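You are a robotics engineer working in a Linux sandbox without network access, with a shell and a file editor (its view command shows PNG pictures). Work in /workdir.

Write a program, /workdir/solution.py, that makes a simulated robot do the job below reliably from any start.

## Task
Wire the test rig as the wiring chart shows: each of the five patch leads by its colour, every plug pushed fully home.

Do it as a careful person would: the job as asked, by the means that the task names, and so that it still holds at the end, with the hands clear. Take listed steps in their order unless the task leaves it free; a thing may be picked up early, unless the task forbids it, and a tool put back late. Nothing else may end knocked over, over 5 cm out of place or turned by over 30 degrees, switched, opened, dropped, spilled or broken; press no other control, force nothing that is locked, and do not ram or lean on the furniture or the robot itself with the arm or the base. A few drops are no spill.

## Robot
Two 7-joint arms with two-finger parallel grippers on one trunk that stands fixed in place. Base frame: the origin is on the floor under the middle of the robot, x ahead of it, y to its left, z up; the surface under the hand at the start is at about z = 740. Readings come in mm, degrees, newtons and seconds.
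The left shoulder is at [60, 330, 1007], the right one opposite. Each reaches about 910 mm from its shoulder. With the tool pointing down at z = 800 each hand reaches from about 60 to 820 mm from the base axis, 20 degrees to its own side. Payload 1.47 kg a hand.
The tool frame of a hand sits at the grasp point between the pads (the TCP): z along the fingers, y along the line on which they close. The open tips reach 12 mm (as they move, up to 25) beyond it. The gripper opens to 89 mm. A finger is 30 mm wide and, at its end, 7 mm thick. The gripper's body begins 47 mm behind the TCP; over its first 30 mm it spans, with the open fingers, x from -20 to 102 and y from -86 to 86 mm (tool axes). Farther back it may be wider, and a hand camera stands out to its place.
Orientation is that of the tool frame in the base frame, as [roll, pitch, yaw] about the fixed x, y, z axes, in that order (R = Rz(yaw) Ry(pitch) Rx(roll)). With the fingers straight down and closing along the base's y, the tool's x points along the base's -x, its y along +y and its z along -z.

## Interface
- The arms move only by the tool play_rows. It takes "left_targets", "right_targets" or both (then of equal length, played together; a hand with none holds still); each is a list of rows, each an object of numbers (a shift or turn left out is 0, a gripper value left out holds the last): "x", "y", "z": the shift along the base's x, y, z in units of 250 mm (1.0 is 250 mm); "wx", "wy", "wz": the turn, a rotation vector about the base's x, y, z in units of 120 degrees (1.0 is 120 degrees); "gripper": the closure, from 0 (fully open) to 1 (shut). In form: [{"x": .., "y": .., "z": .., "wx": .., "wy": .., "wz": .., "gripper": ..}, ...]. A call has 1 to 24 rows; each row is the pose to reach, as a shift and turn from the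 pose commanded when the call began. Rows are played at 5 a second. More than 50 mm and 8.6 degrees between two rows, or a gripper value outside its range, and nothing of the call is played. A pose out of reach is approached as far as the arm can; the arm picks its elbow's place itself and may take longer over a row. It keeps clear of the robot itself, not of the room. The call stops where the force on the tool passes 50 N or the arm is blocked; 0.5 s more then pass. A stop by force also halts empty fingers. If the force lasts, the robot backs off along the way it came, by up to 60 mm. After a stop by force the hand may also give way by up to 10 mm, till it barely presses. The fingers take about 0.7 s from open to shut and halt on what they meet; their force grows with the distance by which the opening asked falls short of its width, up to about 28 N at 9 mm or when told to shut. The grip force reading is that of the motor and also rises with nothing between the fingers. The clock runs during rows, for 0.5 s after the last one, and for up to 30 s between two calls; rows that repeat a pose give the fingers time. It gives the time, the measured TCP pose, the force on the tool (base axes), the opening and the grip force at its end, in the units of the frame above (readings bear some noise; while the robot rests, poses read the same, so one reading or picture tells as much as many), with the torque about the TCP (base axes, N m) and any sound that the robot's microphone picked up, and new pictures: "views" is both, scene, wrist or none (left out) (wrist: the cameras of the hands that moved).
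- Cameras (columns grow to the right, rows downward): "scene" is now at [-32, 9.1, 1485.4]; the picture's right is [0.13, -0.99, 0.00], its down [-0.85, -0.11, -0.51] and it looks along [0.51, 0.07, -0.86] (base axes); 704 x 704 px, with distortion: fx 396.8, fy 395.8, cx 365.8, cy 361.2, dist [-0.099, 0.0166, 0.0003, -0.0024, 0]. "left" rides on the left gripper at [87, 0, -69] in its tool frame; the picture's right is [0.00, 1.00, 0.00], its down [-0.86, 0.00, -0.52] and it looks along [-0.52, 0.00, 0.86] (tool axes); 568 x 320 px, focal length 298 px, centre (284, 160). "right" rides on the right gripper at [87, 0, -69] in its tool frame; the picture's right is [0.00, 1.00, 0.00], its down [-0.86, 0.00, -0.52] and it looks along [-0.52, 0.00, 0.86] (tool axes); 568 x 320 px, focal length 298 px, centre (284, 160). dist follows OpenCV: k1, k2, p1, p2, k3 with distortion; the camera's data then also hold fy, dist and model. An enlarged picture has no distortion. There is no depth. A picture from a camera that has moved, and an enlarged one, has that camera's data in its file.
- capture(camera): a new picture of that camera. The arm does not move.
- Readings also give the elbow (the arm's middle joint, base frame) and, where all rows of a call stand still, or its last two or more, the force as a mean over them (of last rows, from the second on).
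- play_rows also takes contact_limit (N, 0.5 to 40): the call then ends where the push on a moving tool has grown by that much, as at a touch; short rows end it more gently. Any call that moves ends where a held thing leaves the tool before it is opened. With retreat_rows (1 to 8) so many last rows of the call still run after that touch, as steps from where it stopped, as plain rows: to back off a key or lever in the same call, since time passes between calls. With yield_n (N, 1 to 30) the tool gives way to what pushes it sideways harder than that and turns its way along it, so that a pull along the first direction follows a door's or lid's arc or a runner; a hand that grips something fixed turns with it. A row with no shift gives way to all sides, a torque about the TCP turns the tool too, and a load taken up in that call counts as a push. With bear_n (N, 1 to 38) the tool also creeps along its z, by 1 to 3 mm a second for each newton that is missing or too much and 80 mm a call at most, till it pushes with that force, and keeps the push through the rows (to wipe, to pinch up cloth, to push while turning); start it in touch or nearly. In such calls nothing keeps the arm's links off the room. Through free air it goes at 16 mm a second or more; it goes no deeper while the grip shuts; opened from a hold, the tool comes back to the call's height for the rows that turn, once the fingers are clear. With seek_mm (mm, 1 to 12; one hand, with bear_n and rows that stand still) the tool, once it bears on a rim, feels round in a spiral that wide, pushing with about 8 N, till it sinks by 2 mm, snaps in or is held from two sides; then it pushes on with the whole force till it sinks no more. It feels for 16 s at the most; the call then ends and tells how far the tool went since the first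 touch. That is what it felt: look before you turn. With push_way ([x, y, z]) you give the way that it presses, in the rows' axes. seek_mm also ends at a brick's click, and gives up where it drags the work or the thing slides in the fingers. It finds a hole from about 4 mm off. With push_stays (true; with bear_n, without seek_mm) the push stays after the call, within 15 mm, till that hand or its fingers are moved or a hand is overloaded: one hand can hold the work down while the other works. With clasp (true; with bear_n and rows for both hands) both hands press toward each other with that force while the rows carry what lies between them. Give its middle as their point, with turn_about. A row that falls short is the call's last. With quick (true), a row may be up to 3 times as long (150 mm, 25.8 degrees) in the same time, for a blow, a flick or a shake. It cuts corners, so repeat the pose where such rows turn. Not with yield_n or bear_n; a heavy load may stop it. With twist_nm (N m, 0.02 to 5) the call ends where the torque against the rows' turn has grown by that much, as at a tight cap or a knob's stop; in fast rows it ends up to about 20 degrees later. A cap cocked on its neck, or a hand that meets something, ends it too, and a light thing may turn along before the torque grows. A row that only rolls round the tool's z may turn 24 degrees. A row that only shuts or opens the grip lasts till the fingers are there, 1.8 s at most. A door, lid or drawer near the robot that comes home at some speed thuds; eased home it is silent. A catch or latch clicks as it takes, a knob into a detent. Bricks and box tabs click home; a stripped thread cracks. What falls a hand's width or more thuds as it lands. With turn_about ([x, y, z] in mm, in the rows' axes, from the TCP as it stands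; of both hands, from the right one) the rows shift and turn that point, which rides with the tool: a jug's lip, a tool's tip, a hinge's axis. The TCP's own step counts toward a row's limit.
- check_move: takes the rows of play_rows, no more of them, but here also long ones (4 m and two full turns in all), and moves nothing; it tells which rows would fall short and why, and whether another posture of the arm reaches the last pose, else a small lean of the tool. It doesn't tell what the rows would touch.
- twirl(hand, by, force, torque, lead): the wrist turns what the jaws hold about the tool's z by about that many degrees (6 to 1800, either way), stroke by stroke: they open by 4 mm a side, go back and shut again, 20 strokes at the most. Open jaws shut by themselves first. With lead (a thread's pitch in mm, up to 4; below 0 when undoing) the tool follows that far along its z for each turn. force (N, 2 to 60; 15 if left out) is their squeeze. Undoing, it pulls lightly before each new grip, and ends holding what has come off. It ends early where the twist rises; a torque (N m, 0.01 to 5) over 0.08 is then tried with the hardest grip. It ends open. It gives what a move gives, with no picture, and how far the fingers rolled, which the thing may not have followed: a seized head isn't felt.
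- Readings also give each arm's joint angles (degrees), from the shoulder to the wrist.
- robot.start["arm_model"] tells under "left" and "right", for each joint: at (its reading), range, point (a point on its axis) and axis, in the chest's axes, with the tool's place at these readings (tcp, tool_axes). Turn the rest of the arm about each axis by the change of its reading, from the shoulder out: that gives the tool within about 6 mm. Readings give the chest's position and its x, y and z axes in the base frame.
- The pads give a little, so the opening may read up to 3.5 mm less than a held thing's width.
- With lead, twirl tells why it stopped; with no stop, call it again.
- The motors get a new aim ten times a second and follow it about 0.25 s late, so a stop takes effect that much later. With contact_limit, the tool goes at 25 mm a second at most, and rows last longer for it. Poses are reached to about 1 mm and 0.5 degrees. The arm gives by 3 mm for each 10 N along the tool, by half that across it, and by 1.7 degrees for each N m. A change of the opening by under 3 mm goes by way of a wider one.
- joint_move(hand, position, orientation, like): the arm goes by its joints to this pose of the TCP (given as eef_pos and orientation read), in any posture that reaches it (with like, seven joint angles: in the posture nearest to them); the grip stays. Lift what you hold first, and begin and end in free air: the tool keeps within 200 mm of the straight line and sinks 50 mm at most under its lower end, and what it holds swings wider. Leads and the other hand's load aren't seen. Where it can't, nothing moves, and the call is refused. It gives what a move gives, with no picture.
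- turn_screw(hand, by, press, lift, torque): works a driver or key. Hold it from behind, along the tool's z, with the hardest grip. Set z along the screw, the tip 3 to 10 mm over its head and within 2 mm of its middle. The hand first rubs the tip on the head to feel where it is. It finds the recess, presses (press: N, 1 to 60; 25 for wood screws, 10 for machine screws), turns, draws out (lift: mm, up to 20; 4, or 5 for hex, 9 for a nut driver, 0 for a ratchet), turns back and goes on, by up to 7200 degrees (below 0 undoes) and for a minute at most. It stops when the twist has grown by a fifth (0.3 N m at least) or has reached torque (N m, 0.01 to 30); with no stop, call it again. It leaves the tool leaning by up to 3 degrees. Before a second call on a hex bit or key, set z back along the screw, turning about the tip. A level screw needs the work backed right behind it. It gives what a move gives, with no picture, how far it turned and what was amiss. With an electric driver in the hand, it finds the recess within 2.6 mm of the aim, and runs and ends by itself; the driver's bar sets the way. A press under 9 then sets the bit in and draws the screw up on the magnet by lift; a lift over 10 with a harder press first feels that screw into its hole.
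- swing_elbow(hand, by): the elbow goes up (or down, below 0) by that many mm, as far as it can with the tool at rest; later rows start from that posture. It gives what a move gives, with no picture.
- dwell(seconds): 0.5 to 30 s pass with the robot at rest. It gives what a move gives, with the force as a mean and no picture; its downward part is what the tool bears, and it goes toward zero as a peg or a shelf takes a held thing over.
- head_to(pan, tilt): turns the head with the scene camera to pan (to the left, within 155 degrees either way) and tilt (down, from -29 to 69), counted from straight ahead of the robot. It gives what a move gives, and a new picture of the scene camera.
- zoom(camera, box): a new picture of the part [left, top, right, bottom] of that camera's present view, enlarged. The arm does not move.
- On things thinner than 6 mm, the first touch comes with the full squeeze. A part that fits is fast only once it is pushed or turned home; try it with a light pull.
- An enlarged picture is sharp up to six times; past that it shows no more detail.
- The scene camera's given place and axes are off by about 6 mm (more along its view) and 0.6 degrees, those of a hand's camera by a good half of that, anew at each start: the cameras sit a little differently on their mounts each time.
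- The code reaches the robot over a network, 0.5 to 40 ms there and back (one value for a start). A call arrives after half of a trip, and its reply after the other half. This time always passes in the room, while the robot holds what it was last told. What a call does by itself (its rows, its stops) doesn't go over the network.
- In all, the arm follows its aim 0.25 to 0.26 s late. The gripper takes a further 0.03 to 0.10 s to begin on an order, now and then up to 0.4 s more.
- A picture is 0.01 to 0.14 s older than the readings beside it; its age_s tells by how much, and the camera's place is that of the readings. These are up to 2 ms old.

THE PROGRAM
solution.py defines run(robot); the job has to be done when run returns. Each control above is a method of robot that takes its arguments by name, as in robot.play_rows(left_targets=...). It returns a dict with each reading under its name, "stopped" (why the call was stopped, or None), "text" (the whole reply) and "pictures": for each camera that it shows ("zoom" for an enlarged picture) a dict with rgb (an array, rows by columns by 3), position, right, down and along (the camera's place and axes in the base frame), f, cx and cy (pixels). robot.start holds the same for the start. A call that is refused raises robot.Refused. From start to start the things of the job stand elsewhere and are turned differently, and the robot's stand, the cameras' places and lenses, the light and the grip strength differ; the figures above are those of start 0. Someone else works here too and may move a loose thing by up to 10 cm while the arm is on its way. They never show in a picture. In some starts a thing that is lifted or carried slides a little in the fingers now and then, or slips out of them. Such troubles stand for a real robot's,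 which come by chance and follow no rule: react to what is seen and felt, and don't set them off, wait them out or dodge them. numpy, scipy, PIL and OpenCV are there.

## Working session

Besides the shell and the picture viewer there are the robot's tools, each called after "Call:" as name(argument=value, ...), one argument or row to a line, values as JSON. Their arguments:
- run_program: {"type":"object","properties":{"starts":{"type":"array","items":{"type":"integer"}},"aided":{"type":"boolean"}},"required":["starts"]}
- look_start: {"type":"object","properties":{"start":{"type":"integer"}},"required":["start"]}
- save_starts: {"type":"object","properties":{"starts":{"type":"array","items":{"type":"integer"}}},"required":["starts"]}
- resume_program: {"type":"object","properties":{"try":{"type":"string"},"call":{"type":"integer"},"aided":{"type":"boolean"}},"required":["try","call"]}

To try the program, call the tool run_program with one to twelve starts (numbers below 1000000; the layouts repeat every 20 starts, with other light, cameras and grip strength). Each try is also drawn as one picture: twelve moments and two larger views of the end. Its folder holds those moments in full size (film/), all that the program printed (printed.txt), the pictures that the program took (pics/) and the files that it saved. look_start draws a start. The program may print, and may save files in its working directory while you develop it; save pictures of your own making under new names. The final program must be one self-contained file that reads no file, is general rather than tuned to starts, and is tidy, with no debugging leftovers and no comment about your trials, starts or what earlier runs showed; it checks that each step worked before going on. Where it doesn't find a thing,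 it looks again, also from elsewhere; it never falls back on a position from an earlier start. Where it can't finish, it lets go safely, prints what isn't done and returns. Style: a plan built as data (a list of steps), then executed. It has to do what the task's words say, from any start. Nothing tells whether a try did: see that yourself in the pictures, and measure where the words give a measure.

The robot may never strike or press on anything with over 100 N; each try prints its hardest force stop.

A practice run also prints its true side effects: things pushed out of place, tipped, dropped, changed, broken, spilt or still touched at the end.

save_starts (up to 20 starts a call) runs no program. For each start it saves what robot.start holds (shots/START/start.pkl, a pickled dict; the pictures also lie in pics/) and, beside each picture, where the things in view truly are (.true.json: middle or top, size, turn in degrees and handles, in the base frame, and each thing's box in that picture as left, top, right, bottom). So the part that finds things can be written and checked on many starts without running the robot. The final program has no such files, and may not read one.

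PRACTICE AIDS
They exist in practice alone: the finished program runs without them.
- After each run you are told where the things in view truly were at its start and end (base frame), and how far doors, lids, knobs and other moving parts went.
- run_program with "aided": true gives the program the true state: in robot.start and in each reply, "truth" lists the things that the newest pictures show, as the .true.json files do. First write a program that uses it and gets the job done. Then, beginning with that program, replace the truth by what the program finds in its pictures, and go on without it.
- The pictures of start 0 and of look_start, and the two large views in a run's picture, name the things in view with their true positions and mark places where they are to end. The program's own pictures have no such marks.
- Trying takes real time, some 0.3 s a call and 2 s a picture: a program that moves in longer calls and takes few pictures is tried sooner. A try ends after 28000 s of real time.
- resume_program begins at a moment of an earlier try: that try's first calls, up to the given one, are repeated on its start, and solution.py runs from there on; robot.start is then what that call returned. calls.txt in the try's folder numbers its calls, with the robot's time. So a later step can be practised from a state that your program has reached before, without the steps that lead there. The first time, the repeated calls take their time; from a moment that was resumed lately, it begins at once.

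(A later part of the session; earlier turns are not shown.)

View /workdir/v/r0.png

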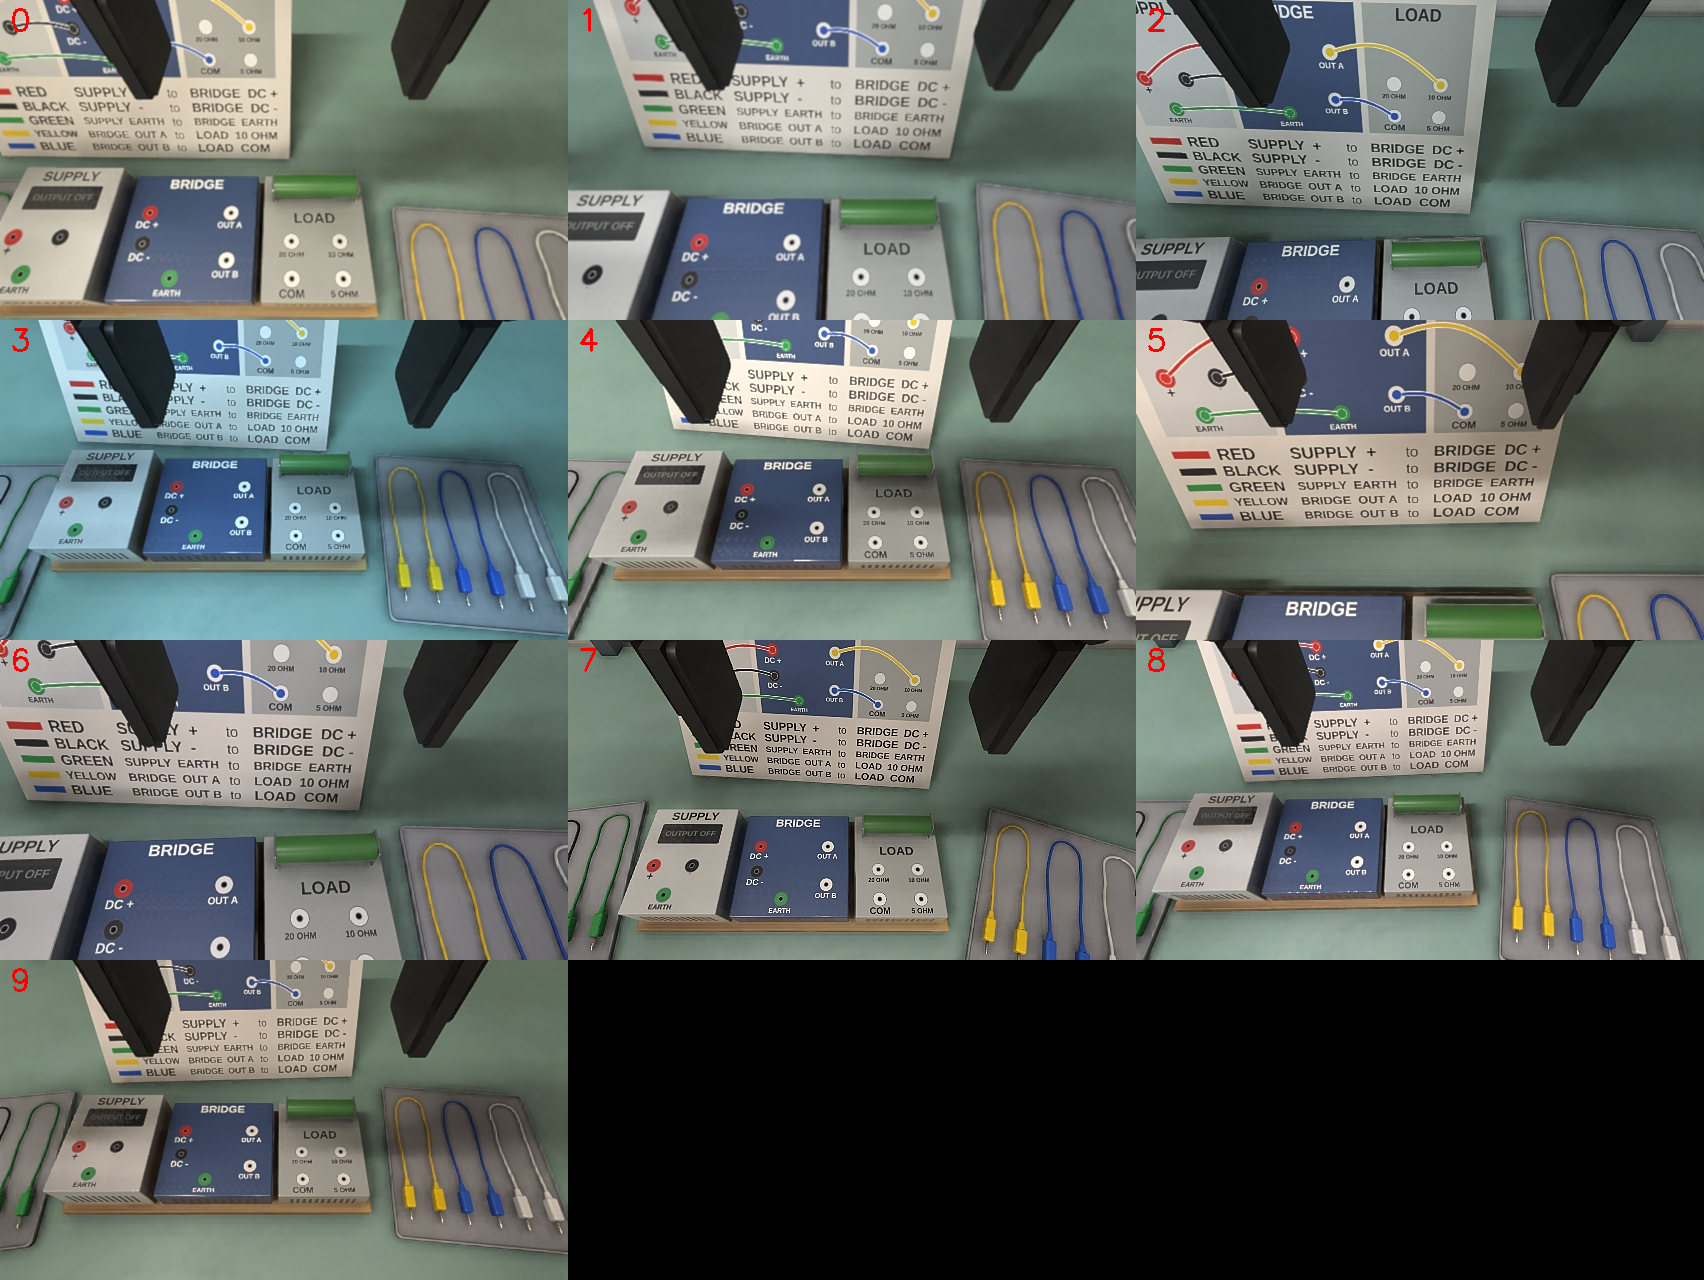

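View /workdir/v/r1.png

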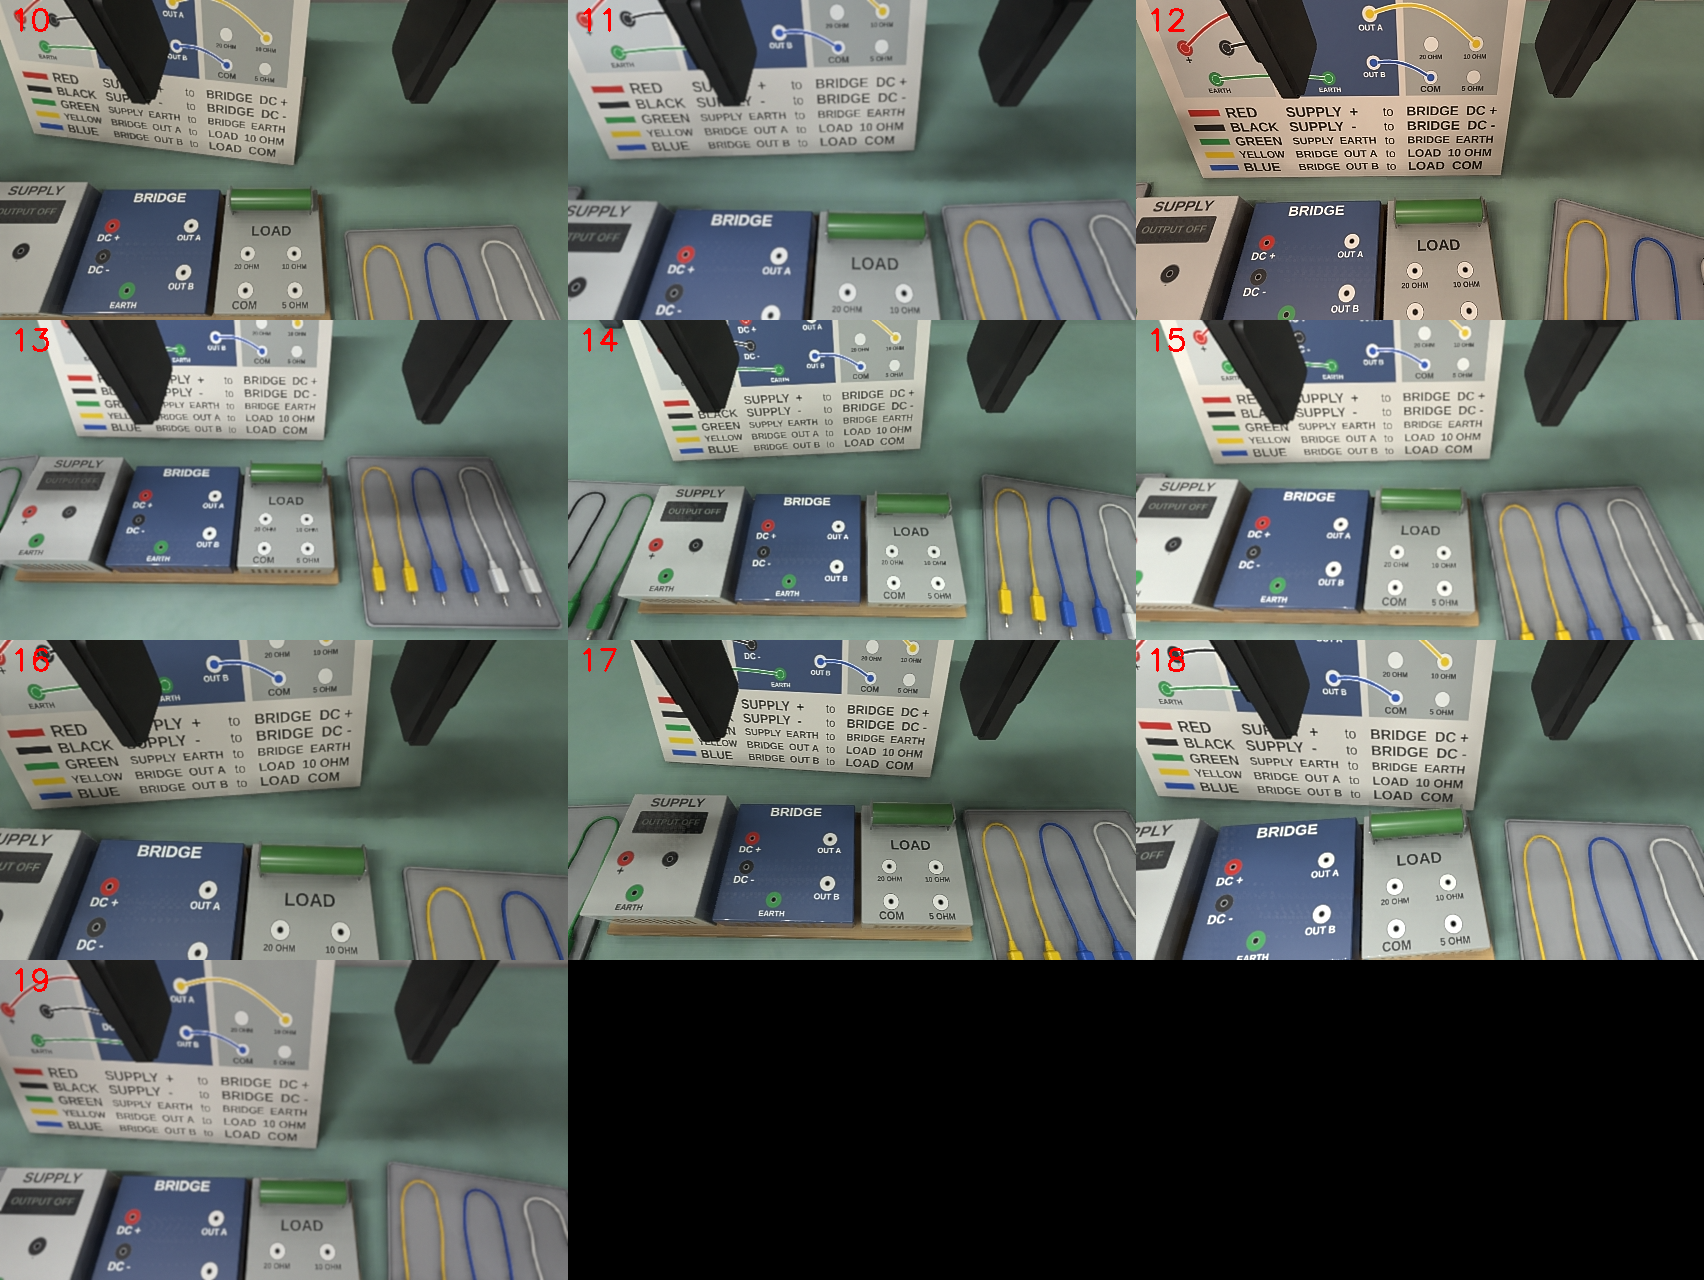

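```bash
cd /workdir; mkdir -p dev; cat > dev/base.py <<'EOF'
import pickle, time
import numpy as np, cv2
from scipy.spatial.transform import Rotation as Rot

def rot(axis, deg):
    return Rot.from_rotvec(np.radians(deg) * np.array(axis, float)).as_matrix()
DOWN = np.diag([-1., 1., -1.])
def tool(yaw=0, lean=0, roll=0):
    """lean>0: the body leans away from the robot (+x at yaw 0)"""
    return rot([0,0,1],yaw) @ rot([1,0,0],roll) @ rot([0,1,0],lean) @ DOWN

class Bot:
    def __init__(s, robot):
        s.r = robot; s.last = robot.start; s.log=[]
    def pose(s, h):
        return np.array(s.last[h+'_eef_pos'],float), Rot.from_euler('xyz', s.last[h+'_orientation'], degrees=True).as_matrix()
    def rows(s, h, p, R, step=40, turn=7.5, grip=None, hold=0):
        p0,R0 = s.pose(h)
        if p is None: p=p0
        if R is None: R=R0
        d = np.array(p,float)-p0; w = Rot.from_matrix(R@R0.T).as_rotvec(degrees=True)
        n = max(1,int(np.ceil(max(np.linalg.norm(d)/step, np.linalg.norm(w)/turn))))
        out=[]
        for k in list(range(1,n+1))+[n]*hold:
            a=k/n
            r=dict(zip(('x','y','z','wx','wy','wz'), map(float,np.r_[d*a/250,w*a/120])))
            if grip is not None: r['gripper']=float(grip)
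            out.append(r)
        return out
    def move(s,h,p=None,R=None,step=40,turn=7.5,grip=None,hold=0,say=False,**kw):
        for _ in range(8):
            rows=s.rows(h,p,R,step,turn,grip,hold)
            s.last=s.r.play_rows(**{h+'_targets':rows[:24]},**kw)
            if say or s.last['stopped']: print(s.last['text'])
            if len(rows)<=24 or s.last['stopped']: break
        return s.last
    def keep(s,name,pic):
        s.log.append((name,pic,{k:v for k,v in s.last.items() if k!='pictures'}))
        return pic
    def cap(s,c,name=''):
        r=s.r.capture(camera=c); return s.keep(name or c,r['pictures'][c])
    def zoom(s,c,box,name=''):
        r=s.r.zoom(camera=c,box=[int(b) for b in box]); return s.keep(name or 'z'+c,r['pictures']['zoom'])
    def dump(s):
        pickle.dump(s.log,open('log.pkl','wb'))
def project(pic,P):
    d=np.asarray(P,float)-pic['position']
    x=d@pic['right']/(d@pic['along']); y=d@pic['down']/(d@pic['along'])
    if 'dist' in pic:
        k1,k2,p1,p2,k3=pic['dist']; r2=x*x+y*y; g=1+k1*r2+k2*r2**2+k3*r2**3
        x,y=x*g+2*p1*x*y+p2*(r2+2*x*x), y*g+p1*(r2+2*y*y)+2*p2*x*y
    return np.stack([pic['cx']+pic['f']*x,pic['cy']+pic.get('fy',pic['f'])*y],-1)
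EOF
cat dev/base.py > solution.py; cat >> solution.py <<'EOF'

def run(robot):
    b=Bot(robot)
    print(robot.start['truth'])
    t0=time.time()
    b.move('right',[400,-280,900],tool(0,0),say=True)
    b.move('left',[400,465,860],tool(0,0),say=True)
    p=b.cap('scene')
    z=b.zoom('scene',[270,270,480,390]); print({k:(v if k!='rgb' else v.shape) for k,v in z.items()})
    b.cap('left')
    b.move('left',[380,445,800],tool(0,0))
    b.cap('left')
    z=b.zoom('left',[200,0,370,200]); print({k:(v if k!='rgb' else v.shape) for k,v in z.items()})
    b.move('left',[380,445,900],tool(0,0))
    for y in (170,40,-90):
        b.move('left',[470,y,920],tool(0,0)); b.cap('left'); b.zoom('left',[124,0,444,320])
        b.move('left',[400,y,880],tool(0,-25)); b.cap('left'); b.zoom('left',[124,0,444,320])
    b.move('left',[350,200,1050],tool(0,0))
    b.move('left',[350,200,1050],tool(90,-60),grip=0.85,hold=4,say=True)
    p=b.cap('scene'); u=project(p,b.pose('left')[0]); b.zoom('scene',[u[0]-100,u[1]-100,u[0]+100,u[1]+100]); b.cap('left')
    b.dump()
    print(time.time()-t0)
EOF
```

```text
(no output)
```

Call:
run_program(
  starts=[0],
  aided=true,
)

```text
start 0: the program ran to its end; ended at 23 s after 32 calls; force stops 0; side effects: none; picture: runs/002_start0/film.png
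truly, at the start (base frame, mm): red patch lead middle [458.0, 471.0, 748.0]; red banana plug middle [352.0, 485.0, 751.0], turned -87.0 degrees; red banana plug middle [354.0, 445.0, 751.0], turned -87.0 degrees; black patch lead middle [462.0, 394.0, 748.0]; black banana plug middle [356.0, 409.0, 751.0], turned -87.0 degrees; black banana plug middle [358.0, 369.0, 751.0], turned -87.0 degrees; green patch lead middle [466.0, 319.0, 748.0]; green banana plug middle [360.0, 333.0, 751.0], turned -87.0 degrees; green banana plug middle [362.0, 293.0, 751.0], turned -87.0 degrees; yellow patch lead middle [424.0, -240.0, 748.0]; yellow banana plug middle [321.0, -213.0, 751.0], turned -94.0 degrees; yellow banana plug middle [319.0, -253.0, 751.0], turned -94.0 degrees; blue patch lead middle [420.0, -316.0, 748.0]; blue banana plug middle [316.0, -289.0, 751.0], turned -94.0 degrees; blue banana plug middle [314.0, -329.0, 751.0], turned -94.0 degrees; test rig middle [470.0, 40.0, 783.0], turned -90.0 degrees
truly, at the end (base frame, mm): red patch lead middle [458.0, 471.0, 748.0]; red banana plug middle [352.0, 485.0, 751.0], turned -87.0 degrees; red banana plug middle [354.0, 445.0, 751.0], turned -87.0 degrees; black patch lead middle [462.0, 394.0, 748.0]; black banana plug middle [356.0, 409.0, 751.0], turned -87.0 degrees; black banana plug middle [358.0, 369.0, 751.0], turned -87.0 degrees; green patch lead middle [466.0, 319.0, 748.0]; green banana plug middle [360.0, 333.0, 751.0], turned -87.0 degrees; green banana plug middle [362.0, 293.0, 751.0], turned -87.0 degrees; yellow patch lead middle [424.0, -240.0, 748.0]; yellow banana plug middle [321.0, -213.0, 751.0], turned -94.0 degrees; yellow banana plug middle [319.0, -253.0, 751.0], turned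 -94.0 degrees; blue patch lead middle [420.0, -316.0, 748.0]; blue banana plug middle [316.0, -289.0, 751.0], turned -94.0 degrees; blue banana plug middle [314.0, -329.0, 751.0], turned -94.0 degrees; second lead tray middle [388.0, -314.0, 744.0], turned -94.0 degrees
e: 0.0
right_joint angles: [17.9, -19.9, -9.4, 148.0, -3.9, 51.6, -168.4]
right_elbow: [13.5, -353.2, 1297.6]
right joints allow a turn about the tool's z of: [360.0, -10.0]
chest position: [-0.2, -0.1, 1007.1]
chest axes: [[1.0, 0.0, 0.0002], [0.0, 1.0, 0.0], [-0.0002, 0.0, 1.0]]
head pan, tilt: [7.4, 59.2]
clock: 4.0
left_eef_pos: [398.4, 464.6, 859.3]
left_orientation: [-179.9, 0.0, 179.9]
left_contact_force: [0.7, 0.1, 0.2]
left_torque: [-0.01, -0.01, -0.01]
left_width: 88.9
left_finger_force: 0.1
left_joint angles: [54.3, -37.6, -74.2, 144.5, -44.5, 56.8, -167.8]
left_elbow: [3.2, 495.2, 1249.1]
right_eef_pos: [400.7, -279.2, 901.4]
right_orientation: [180.0, 0.0, 180.0]
right_contact_force: [-1.3, -0.2, -0.5]
right_torque: [-0.01, -0.03, -0.01]
right_width: 88.8
right_finger_force: 0.0
right_joint angles: [17.9, -19.7, -9.3, 147.9, -4.0, 51.6, -168.3]
right_elbow: [15.3, -352.3, 1301.1]
left joints allow a turn about the tool's z of: [20.0, -360.0]
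chest position: [0.0, -0.1, 1007.1]
chest axes: [[1.0, 0.0, 0.0], [0.0, 1.0, 0.0], [0.0, 0.0, 1.0]]
head pan, tilt: [7.4, 59.2]
{'position': array([ -32.1,    9.1, 1485.4]), 'right': array([ 0.1295, -0.9916,  0.    ]), 'down': array([-0.8518, -0.1113, -0.5118]), 'along': array([ 0.5075,  0.0663, -0.8591]), 'f': 1313.5, 'cx': 319.7, 'cy': 457.3, 'age_s': 0.036, 'rgb': (704, 704, 3)}
{'position': array([294.8, 446.2, 871.2]), 'right': array([3.e-04, 1.e+00, 1.e-04]), 'down': array([ 8.565e-01, -2.000e-04,  5.162e-01]), 'along': array([ 5.162e-01, -1.000e-04, -8.565e-01]), 'f': 476.9, 'cx': 282.4, 'cy': 256.0, 'age_s': 0.043, 'rgb': (320, 568, 3)}
clock: 22.7
left_eef_pos: [350.8, 200.4, 1050.7]
left_orientation: [179.3, 60.2, -90.6]
left_contact_force: [-0.1, -0.1, 0.7]
left_mean force: [-0.08, -0.03, 0.01]
left_torque: [0.0, 0.03, 0.01]
left_width: 13.1
left_finger_force: 0.0
left_joint angles: [74.0, 0.5, -22.0, 114.5, -35.6, 114.3, -38.1]
left_elbow: [92.2, 287.9, 1302.0]
right_eef_pos: [400.5, -279.3, 901.4]
right_orientation: [180.0, 0.0, 180.0]
right_contact_force: [0.3, 0.2, -1.1]
right_mean force: [-0.19, 0.06, -0.06]
right_torque: [0.02, -0.02, 0.02]
right_width: 88.8
right_finger_force: 0.0
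right_joint angles: [18.0, -19.7, -9.3, 147.9, -4.0, 51.6, -168.3]
right_elbow: [12.1, -353.8, 1297.9]
left joints allow a turn about the tool's z of: [130.0, -210.0]
chest position: [0.0, -0.1, 1007.1]
chest axes: [[1.0, 0.0, 0.0], [0.0, 1.0, 0.0], [0.0, 0.0, 1.0]]
head pan, tilt: [7.4, 59.2]
40.81458306312561
```

```bash
cd /workdir; ls runs/002_start0 runs/002_start0/pics; head -c 1500 runs/002_start0/printed.txt; cat runs/002_start0/calls.txt | head -20; cat > dev/mont.py <<'EOF'
import sys,pickle,cv2,numpy as np
def mont(ims,cols,out,names=None,scale=1):
    ims=[cv2.resize(i,None,fx=scale,fy=scale,interpolation=cv2.INTER_AREA if scale<1 else cv2.INTER_CUBIC) for i in ims]
    h=max(i.shape[0] for i in ims); w=max(i.shape[1] for i in ims)
    rows=-(-len(ims)//cols); M=np.zeros((rows*h,cols*w,3),np.uint8)
    for k,i in enumerate(ims):
        i=np.ascontiguousarray(i[:,:,::-1]) if i.ndim==3 else cv2.cvtColor(i,cv2.COLOR_GRAY2BGR)
        if names: cv2.putText(i,str(names[k]),(4,16),0,.55,(255,0,255),2)
        M[k//cols*h:k//cols*h+i.shape[0],k%cols*w:k%cols*w+i.shape[1]]=i
    cv2.imwrite(out,M)
if __name__=='__main__':
    L=pickle.load(open(sys.argv[1]+'/log.pkl','rb'))
    if len(sys.argv)==2: print([(i,l[0]) for i,l in enumerate(L)]); sys.exit()
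    idx=eval(sys.argv[2])
    mont([L[i][1]['rgb'] for i in idx],int(sys.argv[3]),'/workdir/v/a.png',[f'{i} {L[i][0]}' for i in idx],float(sys.argv[4]) if len(sys.argv)>4 else 1)
EOF
python3 dev/mont.py runs/002_start0; python3 dev/mont.py runs/002_start0 "[2,3,4,5,6,7,8,9,11,13,15,19]" 3
```

```text
runs/002_start0:
calls.txt
film
film.png
log.pkl
pics
printed.txt
solution.py

runs/002_start0/pics:
000_left.json
000_left.png
000_right.json
000_right.png
000_scene.json
000_scene.png
003_scene.json
003_scene.png
004_zoom.json
004_zoom.png
005_left.json
005_left.png
007_left.json
007_left.png
008_zoom.json
008_zoom.png
011_left.json
011_left.png
012_zoom.json
012_zoom.png
015_left.json
015_left.png
016_zoom.json
016_zoom.png
018_left.json
018_left.png
019_zoom.json
019_zoom.png
021_left.json
021_left.png
022_zoom.json
022_zoom.png
024_left.json
024_left.png
025_zoom.json
025_zoom.png
028_left.json
028_left.png
029_zoom.json
029_zoom.png
033_scene.json
033_scene.png
034_zoom.json
034_zoom.png
035_left.json
035_left.png
[{'name': 'red patch lead', 'centre': [458.0, 471.0, 748.0], 'corners': [[381.0, 446.0, 751.0], [524.0, 462.0, 747.0], [517.0, 493.0, 747.0], [379.0, 487.0, 751.0]], 'top_z': 751.0}, {'name': 'red banana plug', 'centre': [352.0, 485.0, 751.0], 'size': [13.0, 13.0, 56.0], 'yaw': -87.0, 'tilt': 90, 'foot_top_z': [745.0, 758.0]}, {'name': 'red banana plug', 'centre': [354.0, 445.0, 751.0], 'size': [13.0, 13.0, 56.0], 'yaw': -87.0, 'tilt': 90, 'foot_top_z': [745.0, 758.0]}, {'name': 'black patch lead', 'centre': [462.0, 394.0, 748.0], 'corners': [[385.0, 371.0, 751.0], [531.0, 384.0, 747.0], [529.0, 412.0, 747.0], [383.0, 411.0, 751.0]], 'top_z': 751.0}, {'name': 'black banana plug', 'centre': [356.0, 409.0, 751.0], 'size': [13.0, 13.0, 56.0], 'yaw': -87.0, 'tilt':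 90, 'foot_top_z': [745.0, 758.0]}, {'name': 'black banana plug', 'centre': [358.0, 369.0, 751.0], 'size': [13.0, 13.0, 56.0], 'yaw': -87.0, 'tilt': 90, 'foot_top_z': [745.0, 758.0]}, {'name': 'green patch lead', 'centre': [466.0, 319.0, 748.0], 'corners': [[389.0, 295.0, 751.0], [535.0, 308.0, 747.0], [533.0, 336.0, 747.0], [387.0, 335.0, 751.0]], 'top_z': 751.0}, {'name': 'green banana plug', 'centre': [360.0, 333.0, 751.0], 'size': [13.0, 13.0, 56.0], 'yaw': -87.0, 'tilt': 90, 'foot_top_z': [745.0, 758.0]}, {'name': 'green banana plug', 'centre': [362.0, 293.0, 751.0], 'size': [13.0, 13.0, 56.0], 'yaw': -87.0, 'tilt': 90, 'foot_top_z': [745.0, 758.0]}, {'name': 'yellow patch lead', 'centre': [424.0, -240.0, 748.0], '1 2.0 s play_rows
2 4.0 s play_rows
3 4.1 s capture
4 4.1 s zoom
5 4.2 s capture
6 5.1 s play_rows
7 5.1 s capture
8 5.2 s zoom
9 6.3 s play_rows
10 8.4 s play_rows
11 8.4 s capture
12 8.4 s zoom
13 10.0 s play_rows
14 10.0 s capture
15 10.0 s zoom
16 11.7 s play_rows
17 11.7 s capture
18 11.8 s zoom
19 13.1 s play_rows
20 13.1 s capture
[(0, 'scene'), (1, 'zscene'), (2, 'left'), (3, 'left'), (4, 'zleft'), (5, 'left'), (6, 'zleft'), (7, 'left'), (8, 'zleft'), (9, 'left'), (10, 'zleft'), (11, 'left'), (12, 'zleft'), (13, 'left'), (14, 'zleft'), (15, 'left'), (16, 'zleft'), (17, 'scene'), (18, 'zscene'), (19, 'left')]
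```

View /workdir/v/a.png

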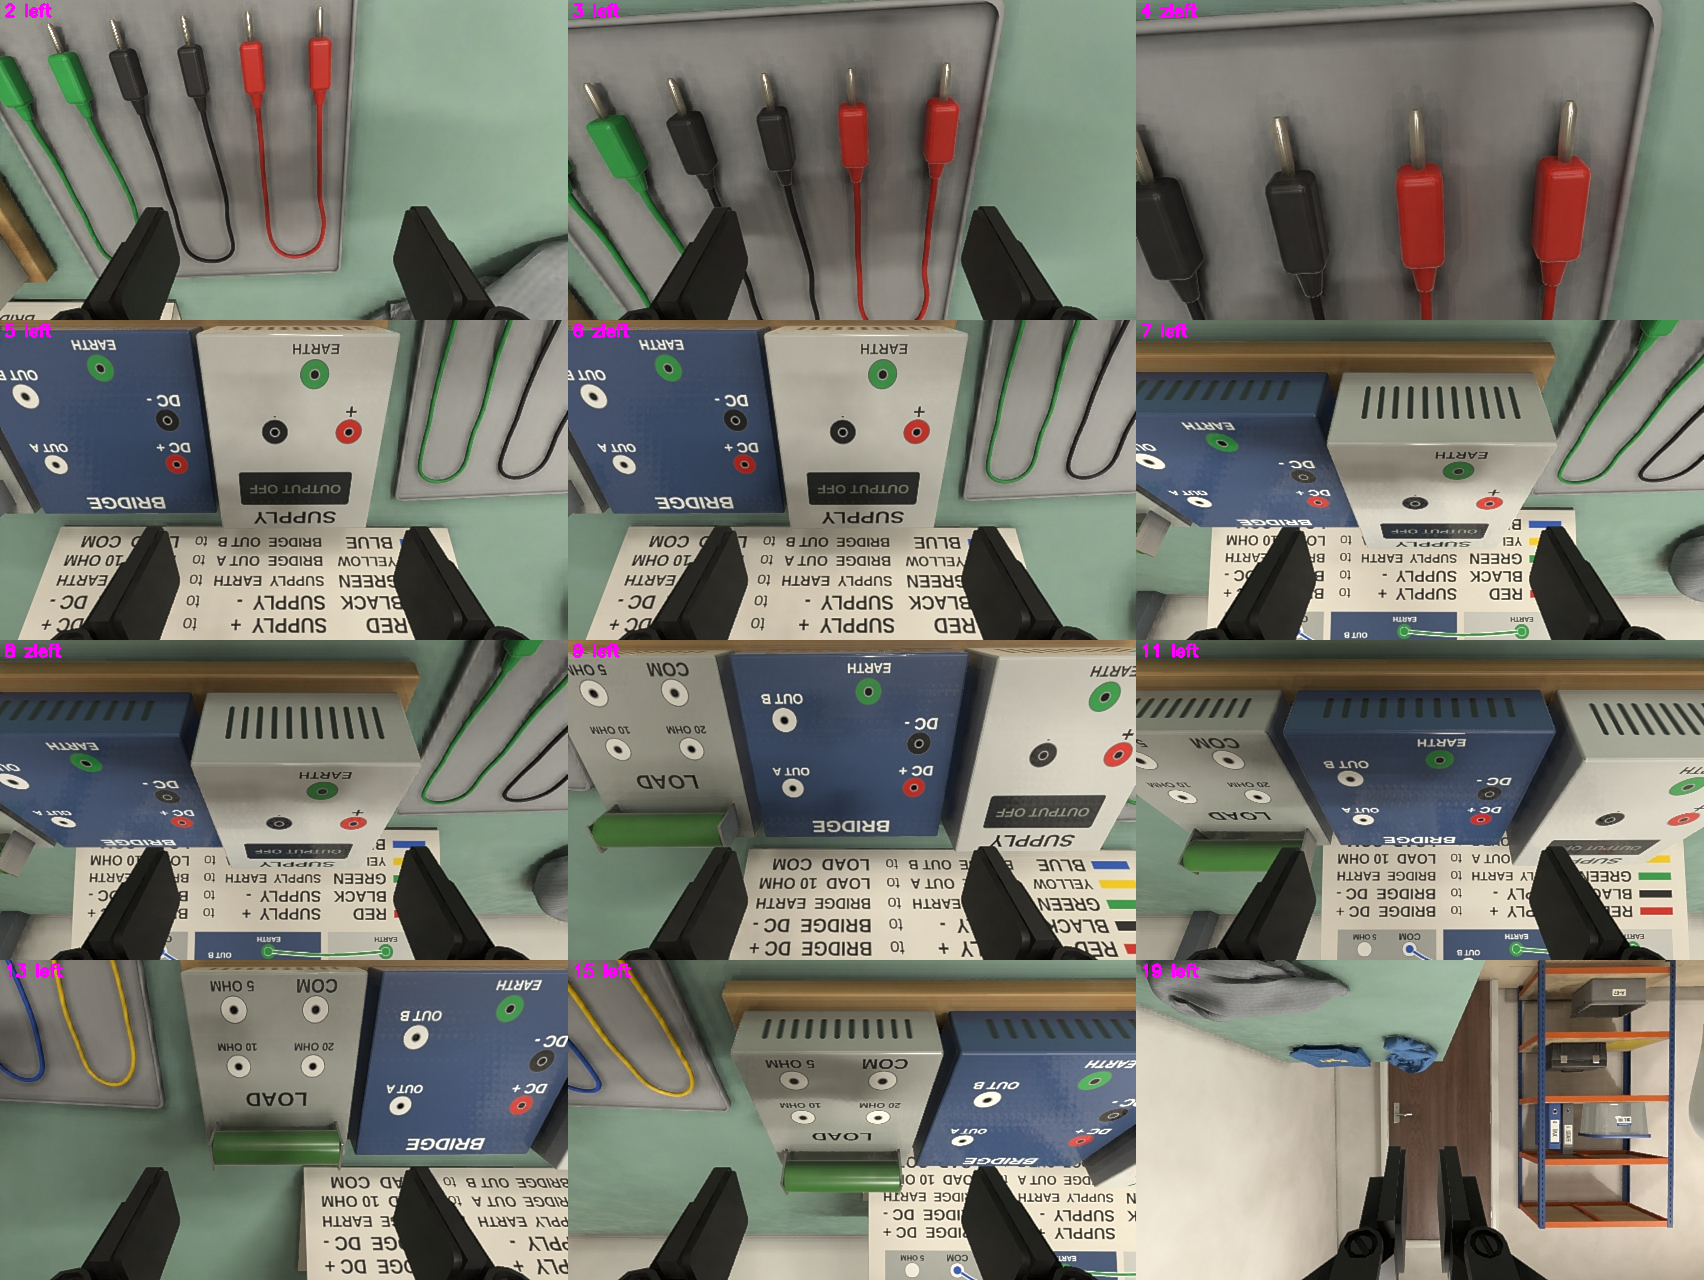

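```bash
cd /workdir; python3 dev/mont.py runs/002_start0 "[1,18]" 2
```

```text
(no output)
```

View /workdir/v/a.png

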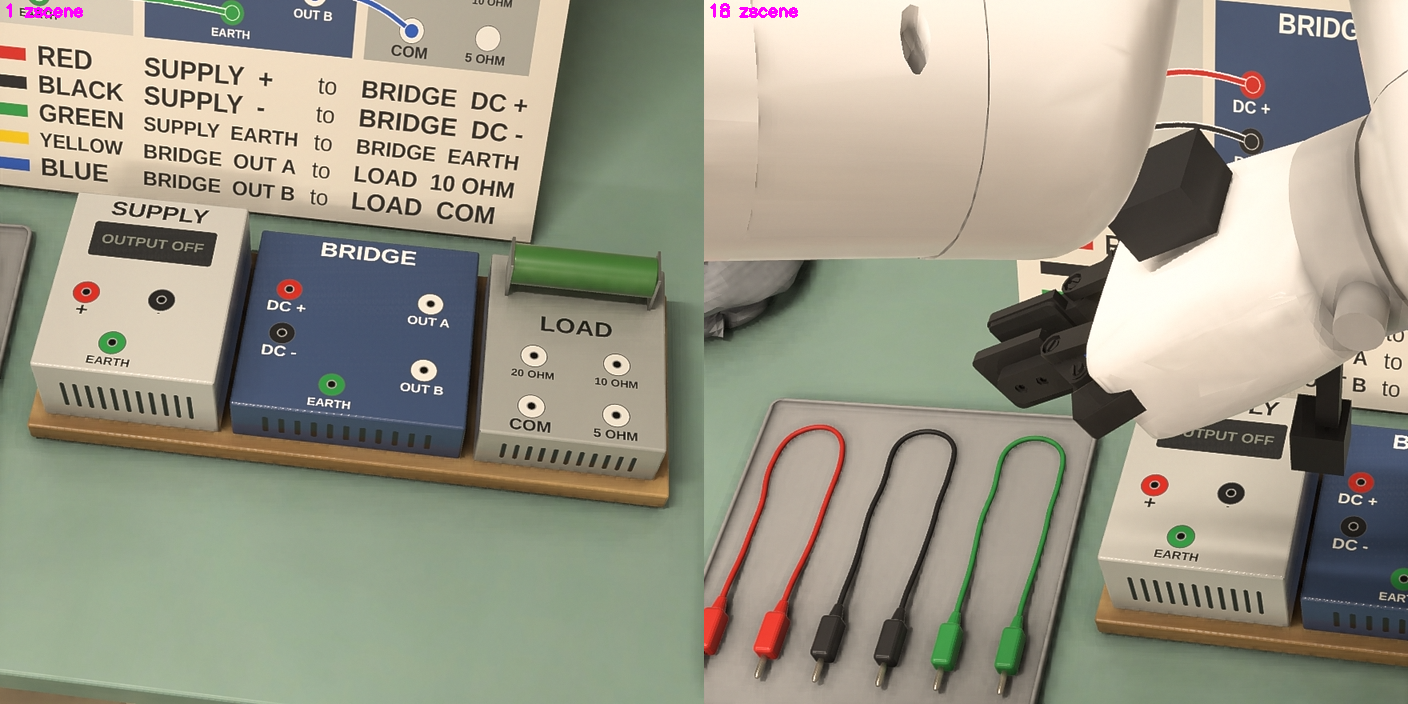

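```bash
cd /workdir; cat > dev/tri.py <<'EOF'
import sys; sys.path.insert(0,'dev')
from base import *
L=pickle.load(open('runs/002_start0/log.pkl','rb'))
obs={'S+':{5:(349,112),7:(353,183),9:(550,115),11:(548,180)},
'S-':{5:(275,112),7:(279,183),9:(475,114),11:(474,179)},
'SE':{5:(314,54),7:(322,151),9:(536,56),11:(551,147)},
'B+':{5:(177,145),7:(182,182),9:(346,148),11:(345,180),13:(521,145),15:(513,181)},
'B-':{5:(167,100),7:(167,157),9:(351,104),11:(353,153),13:(543,101),15:(546,154)},
'BE':{5:(100,49),7:(86,123),9:(300,52),11:(304,120),13:(510,49),15:(528,121)},
'OA':{5:(56,145),7:(62,182),9:(225,148),11:(227,180),13:(400,145),15:(394,180)},
'OB':{5:(25,77),9:(216,80),11:(215,138),13:(415,77),15:(419,140)},
'20':{9:(123,109),11:(121,157),13:(312,106),15:(310,157)},
'10':{9:(50,109),11:(46,157),13:(238,106),15:(235,157)},
'COM':{9:(106,52),11:(93,121),13:(315,49),15:(314,121)},
'5':{9:(26,52),13:(233,49),15:(226,121)}}
for k,o in obs.items():
    A=np.zeros((3,3));b=np.zeros(3);U={}
    for i,(u,v) in o.items():
        p=L[i][1]; g=p['rgb'].astype(float).max(2)
        w=g[v-3:v+4,u-3:u+4]; ww=np.maximum(0,np.percentile(w,35)-w)+1e-9
        yy,xx=np.mgrid[v-3:v+4,u-3:u+4]; 
        if '-' not in k: u,v=(ww*xx).sum()/ww.sum(),(ww*yy).sum()/ww.sum()
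        U[i]=(u+.5,v+.5)
        d=p['along']+p['right']*(u+.5-p['cx'])/p['f']+p['down']*(v+.5-p['cy'])/p['f']; d/=np.linalg.norm(d)
        M=np.eye(3)-np.outer(d,d);A+=M;b+=M@p['position']
    P=np.linalg.solve(A,b)
    print(k,(P-[470,40,0]).round(1),[ (project(L[i][1],P)-U[i]).round(1).tolist() for i in U])
# plug ortho
def ortho(p,c,z,w,h,s):
    X,Y=np.meshgrid(c[0]+np.arange(-w/2,w/2,1/s),c[1]+np.arange(-h/2,h/2,1/s))
    uv=project(p,np.stack([X,Y,0*X+z],-1)).astype(np.float32)-.5
    return cv2.remap(p['rgb'],uv[...,0],uv[...,1],cv2.INTER_CUBIC)
o=ortho(L[3][1],(354,445),751.5,100,30,12)
for k in range(0,100,5): cv2.line(o,(k*12,0),(k*12,20 if k%10 else 40),(255,255,0),1)
cv2.imwrite('v/a.png',o[:,:,::-1])
EOF
python3 dev/tri.py
```

```text
S+ [-12.6 172.6 811.4] [[-0.5, 0.5], [-0.8, -0.9], [0.3, 0.7], [1.8, -0.1]]
S- [-12.4 125.3 811. ] [[-0.7, 0.0], [-0.9, -1.1], [0.7, 1.6], [1.5, -0.4]]
SE [-47.9 148.6 811.4] [[-1.0, 0.5], [-0.8, -1.0], [0.2, 1.5], [2.8, -0.7]]
B+ [ 22.   49.4 790.9] [[-0.4, 0.4], [-1.2, -1.4], [-0.1, 0.8], [0.4, -0.9], [0.9, 1.6], [1.0, -0.2]]
B- [-12.9  49.5 790.8] [[-0.1, 0.4], [-1.2, -2.1], [-0.2, 0.0], [0.9, -0.6], [0.0, 1.4], [0.7, 1.1]]
BE [-47.5  13.4 791. ] [[-0.6, 0.5], [-2.3, -2.2], [0.3, 0.9], [0.3, -1.6], [1.1, 2.1], [0.5, 0.3]]
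OA [ 22.2 -42.3 791.1] [[-0.3, 0.4], [-1.2, -1.3], [-0.1, 0.8], [-0.1, -1.0], [0.8, 1.3], [0.7, 0.1]]
OB [-29.8 -42.4 791.3] [[-0.6, 0.2], [-0.1, 0.6], [-0.7, -1.5], [0.4, 0.8], [1.0, -0.2]]
20 [ -10.1 -110.1  791.7] [[-0.3, 0.4], [-1.1, -1.2], [0.8, 0.8], [0.4, 0.1]]
10 [  -9.7 -161.7  791.8] [[-0.3, 0.2], [-1.0, -1.0], [0.7, 0.7], [0.1, 0.3]]
COM [ -47.7 -109.9  791.8] [[-0.3, 0.3], [-1.5, -1.4], [0.7, 1.1], [0.5, 0.1]]
5 [ -48.3 -161.8  792.2] [[-0.5, 0.6], [0.5, -0.2], [-0.2, -0.4]]
```

View /workdir/v/a.png

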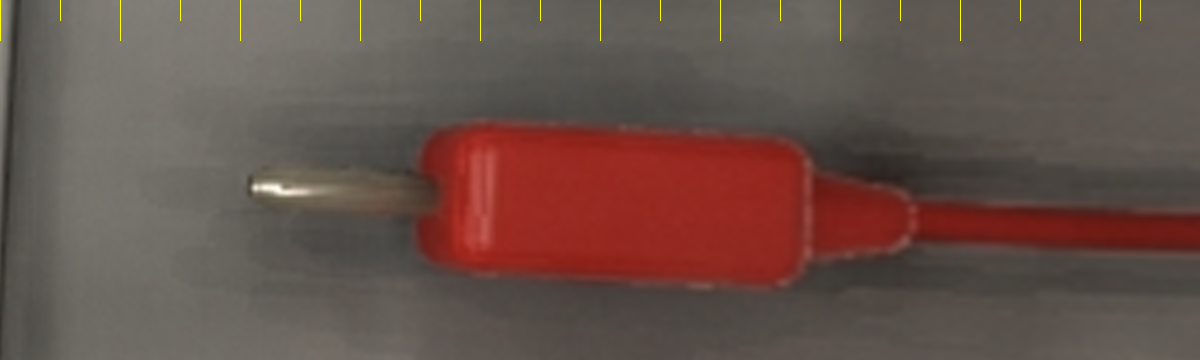

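```bash
cd /workdir; cat dev/base.py > solution.py; cat >> solution.py <<'EOF'

def run(robot):
    b=Bot(robot)
    b.move('right',[380,-560,900],tool(0,0),grip=0.85)
    P=np.array([330,120,1000.]); d=P-robot.start['pictures']['scene']['position']; d/=np.linalg.norm(d)
    z=np.array([0,-1,0.]); z-=d*(z@d); z/=np.linalg.norm(z)
    for y in (d,-d):
        R=np.stack([np.cross(y,z),y,z],1)
        print(robot.check_move(left_targets=b.rows('left',P,R,step=1000,turn=30))['text'])
    b.move('left',P,tool(0,0,0),grip=0.85)
    R=np.stack([np.cross(d,z),d,z],1)
    try:
        b.last=robot.joint_move(hand='left',position=P.tolist(),orientation=Rot.from_matrix(R).as_euler('xyz',degrees=True).tolist())
    except robot.Refused as e: print(e)
    print(b.last['left_joint angles'],b.pose('left'))
    def shot():
        p=b.cap('scene'); Pp,Rr=b.pose('left')
        u=project(p,Pp); b.zoom('scene',[u[0]-60,u[1]-60,u[0]+60,u[1]+60])
        u=project(p,Pp-Rr[:,2]*90); b.zoom('scene',[u[0]-130,u[1]-130,u[0]+130,u[1]+130])
    shot()
    R=np.stack([-d,np.cross(z,-d),z],1)
    b.move('left',P,R); shot()
    b.move('left',P,R,grip=0.65,hold=3); shot()
    for g in (0.85,0.65):
      for a in (0,30,45,55,60,65,70):
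        b.move('right',[380,-560,785],tool(0,a),grip=g,hold=2)
        r=b.move('right',[380,-560,740],tool(0,a),step=5,contact_limit=3)
        print('TOUCH',g,a,r['right_width'],r['right_eef_pos'],r['right_orientation'],r['right_contact_force'],r['right_torque'],r['right_joint angles'])
        b.move('right',[380,-560,790],None)
    b.dump()
EOF
```

```text
(no output)
```

Call:
run_program(
  starts=[0],
  aided=true,
)

```text
start 0: the program ran to its end; ended at 71 s after 58 calls; force stops 0; side effects: none; picture: runs/003_start0/film.png
truly, at the start (base frame, mm): red patch lead middle [458.0, 471.0, 748.0]; red banana plug middle [352.0, 485.0, 751.0], turned -87.0 degrees; red banana plug middle [354.0, 445.0, 751.0], turned -87.0 degrees; black patch lead middle [462.0, 394.0, 748.0]; black banana plug middle [356.0, 409.0, 751.0], turned -87.0 degrees; black banana plug middle [358.0, 369.0, 751.0], turned -87.0 degrees; green patch lead middle [466.0, 319.0, 748.0]; green banana plug middle [360.0, 333.0, 751.0], turned -87.0 degrees; green banana plug middle [362.0, 293.0, 751.0], turned -87.0 degrees; yellow patch lead middle [424.0, -240.0, 748.0]; yellow banana plug middle [321.0, -213.0, 751.0], turned -94.0 degrees; yellow banana plug middle [319.0, -253.0, 751.0], turned -94.0 degrees; blue patch lead middle [420.0, -316.0, 748.0]; blue banana plug middle [316.0, -289.0, 751.0], turned -94.0 degrees; blue banana plug middle [314.0, -329.0, 751.0], turned -94.0 degrees; test rig middle [470.0, 40.0, 783.0], turned -90.0 degrees
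truly, at the end (base frame, mm): red patch lead middle [458.0, 471.0, 748.0]; red banana plug middle [352.0, 485.0, 751.0], turned -87.0 degrees; red banana plug middle [354.0, 445.0, 751.0], turned -87.0 degrees; black patch lead middle [462.0, 394.0, 748.0]; black banana plug middle [356.0, 409.0, 751.0], turned -87.0 degrees; black banana plug middle [358.0, 369.0, 751.0], turned -87.0 degrees; green patch lead middle [466.0, 319.0, 748.0]; green banana plug middle [360.0, 333.0, 751.0], turned -87.0 degrees; green banana plug middle [362.0, 293.0, 751.0], turned -87.0 degrees; yellow patch lead middle [424.0, -240.0, 748.0]; yellow banana plug middle [321.0, -213.0, 751.0], turned -94.0 degrees; yellow banana plug middle [319.0, -253.0, 751.0], turned -94.0 degrees; blue patch lead middle [420.0, -316.0, 748.0]; blue banana plug middle [316.0, -289.0, 751.0], turned -94.0 degrees; blue banana plug middle [314.0, -329.0, 751.0], turned -94.0 degrees; white banana plug middle [309.0, -405.0, 751.0], turned -94.0 degrees
 force on the tool changed by as much as was asked; the commanded pose now lies on the row's line, as far along as the tool got
TOUCH 0.65 60 31.4 [380.2, -559.5, 765.3] [-179.7, -60.2, 179.7] [0.3, -0.4, 0.1] [0.04, 0.05, 0.01] [117.9, -69.0, -122.9, 85.3, -53.0, 121.0, -169.6]
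clock: 66.8
left_eef_pos: [329.9, 120.5, 997.9]
left_orientation: [-101.2, -42.8, -166.1]
left_contact_force: [-0.4, 0.0, -0.4]
left_torque: [-0.03, 0.01, 0.03]
left_width: 31.5
left_finger_force: 0.1
left_joint angles: [-34.8, -32.0, 26.6, 166.1, 89.8, 97.7, 175.4]
left_elbow: [-25.3, 244.6, 1281.7]
right_eef_pos: [379.9, -558.7, 764.1]
right_orientation: [180.0, -65.0, 179.9]
right_contact_force: [-0.9, 0.0, 0.7]
right_torque: [0.01, 0.01, -0.03]
right_width: 31.6
right_finger_force: 0.0
right_joint angles: [121.5, -72.1, -124.5, 80.0, -53.1, 125.8, -170.2]
right_elbow: [247.2, -550.5, 1070.8]
right joints allow a turn about the tool's z of: [360.0, -10.0]
chest position: [0.0, -0.1, 1007.1]
chest axes: [[1.0, 0.0, 0.0], [0.0, 1.0, 0.0], [0.0, 0.0, 1.0]]
head pan, tilt: [7.4, 59.2]
stopped in row 6 (right hand): the force on the tool changed by as much as was asked; the commanded pose now lies on the row's line, as far along as the tool got
TOUCH 0.65 65 31.6 [379.9, -558.7, 764.1] [180.0, -65.0, 179.9] [-0.9, 0.0, 0.7] [0.01, 0.01, -0.03] [121.5, -72.1, -124.5, 80.0, -53.1, 125.8, -170.2]
clock: 70.4
left_eef_pos: [329.9, 120.5, 997.9]
left_orientation: [-101.2, -42.8, -166.1]
left_contact_force: [1.3, -0.3, -0.6]
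left_torque: [-0.01, -0.02, 0.0]
left_width: 31.5
left_finger_force: 0.0
left_joint angles: [-34.7, -31.9, 26.6, 166.1, 89.8, 97.7, 175.4]
left_elbow: [-25.3, 244.6, 1281.7]
right_eef_pos: [380.2, -559.2, 764.2]
right_orientation: [179.6, -69.8, -179.8]
right_contact_force: [0.2, -0.5, 0.6]
right_torque: [0.04, -0.01, 0.01]
right_width: 31.1
right_finger_force: 0.0
right_joint angles: [125.0, -75.2, -125.9, 74.2, -53.5, 130.8, -171.3]
right_elbow: [262.4, -544.7, 1053.6]
right joints allow a turn about the tool's z of: [360.0, -10.0]
chest position: [0.0, -0.1, 1007.1]
chest axes: [[1.0, 0.0, 0.0], [0.0, 1.0, 0.0], [0.0, 0.0, 1.0]]
head pan, tilt: [7.4, 59.2]
stopped in row 6 (right hand): the force on the tool changed by as much as was asked; the commanded pose now lies on the row's line, as far along as the tool got
TOUCH 0.65 70 31.1 [380.2, -559.2, 764.2] [179.6, -69.8, -179.8] [0.2, -0.5, 0.6] [0.04, -0.01, 0.01] [125.0, -75.2, -125.9, 74.2, -53.5, 130.8, -171.3]
```

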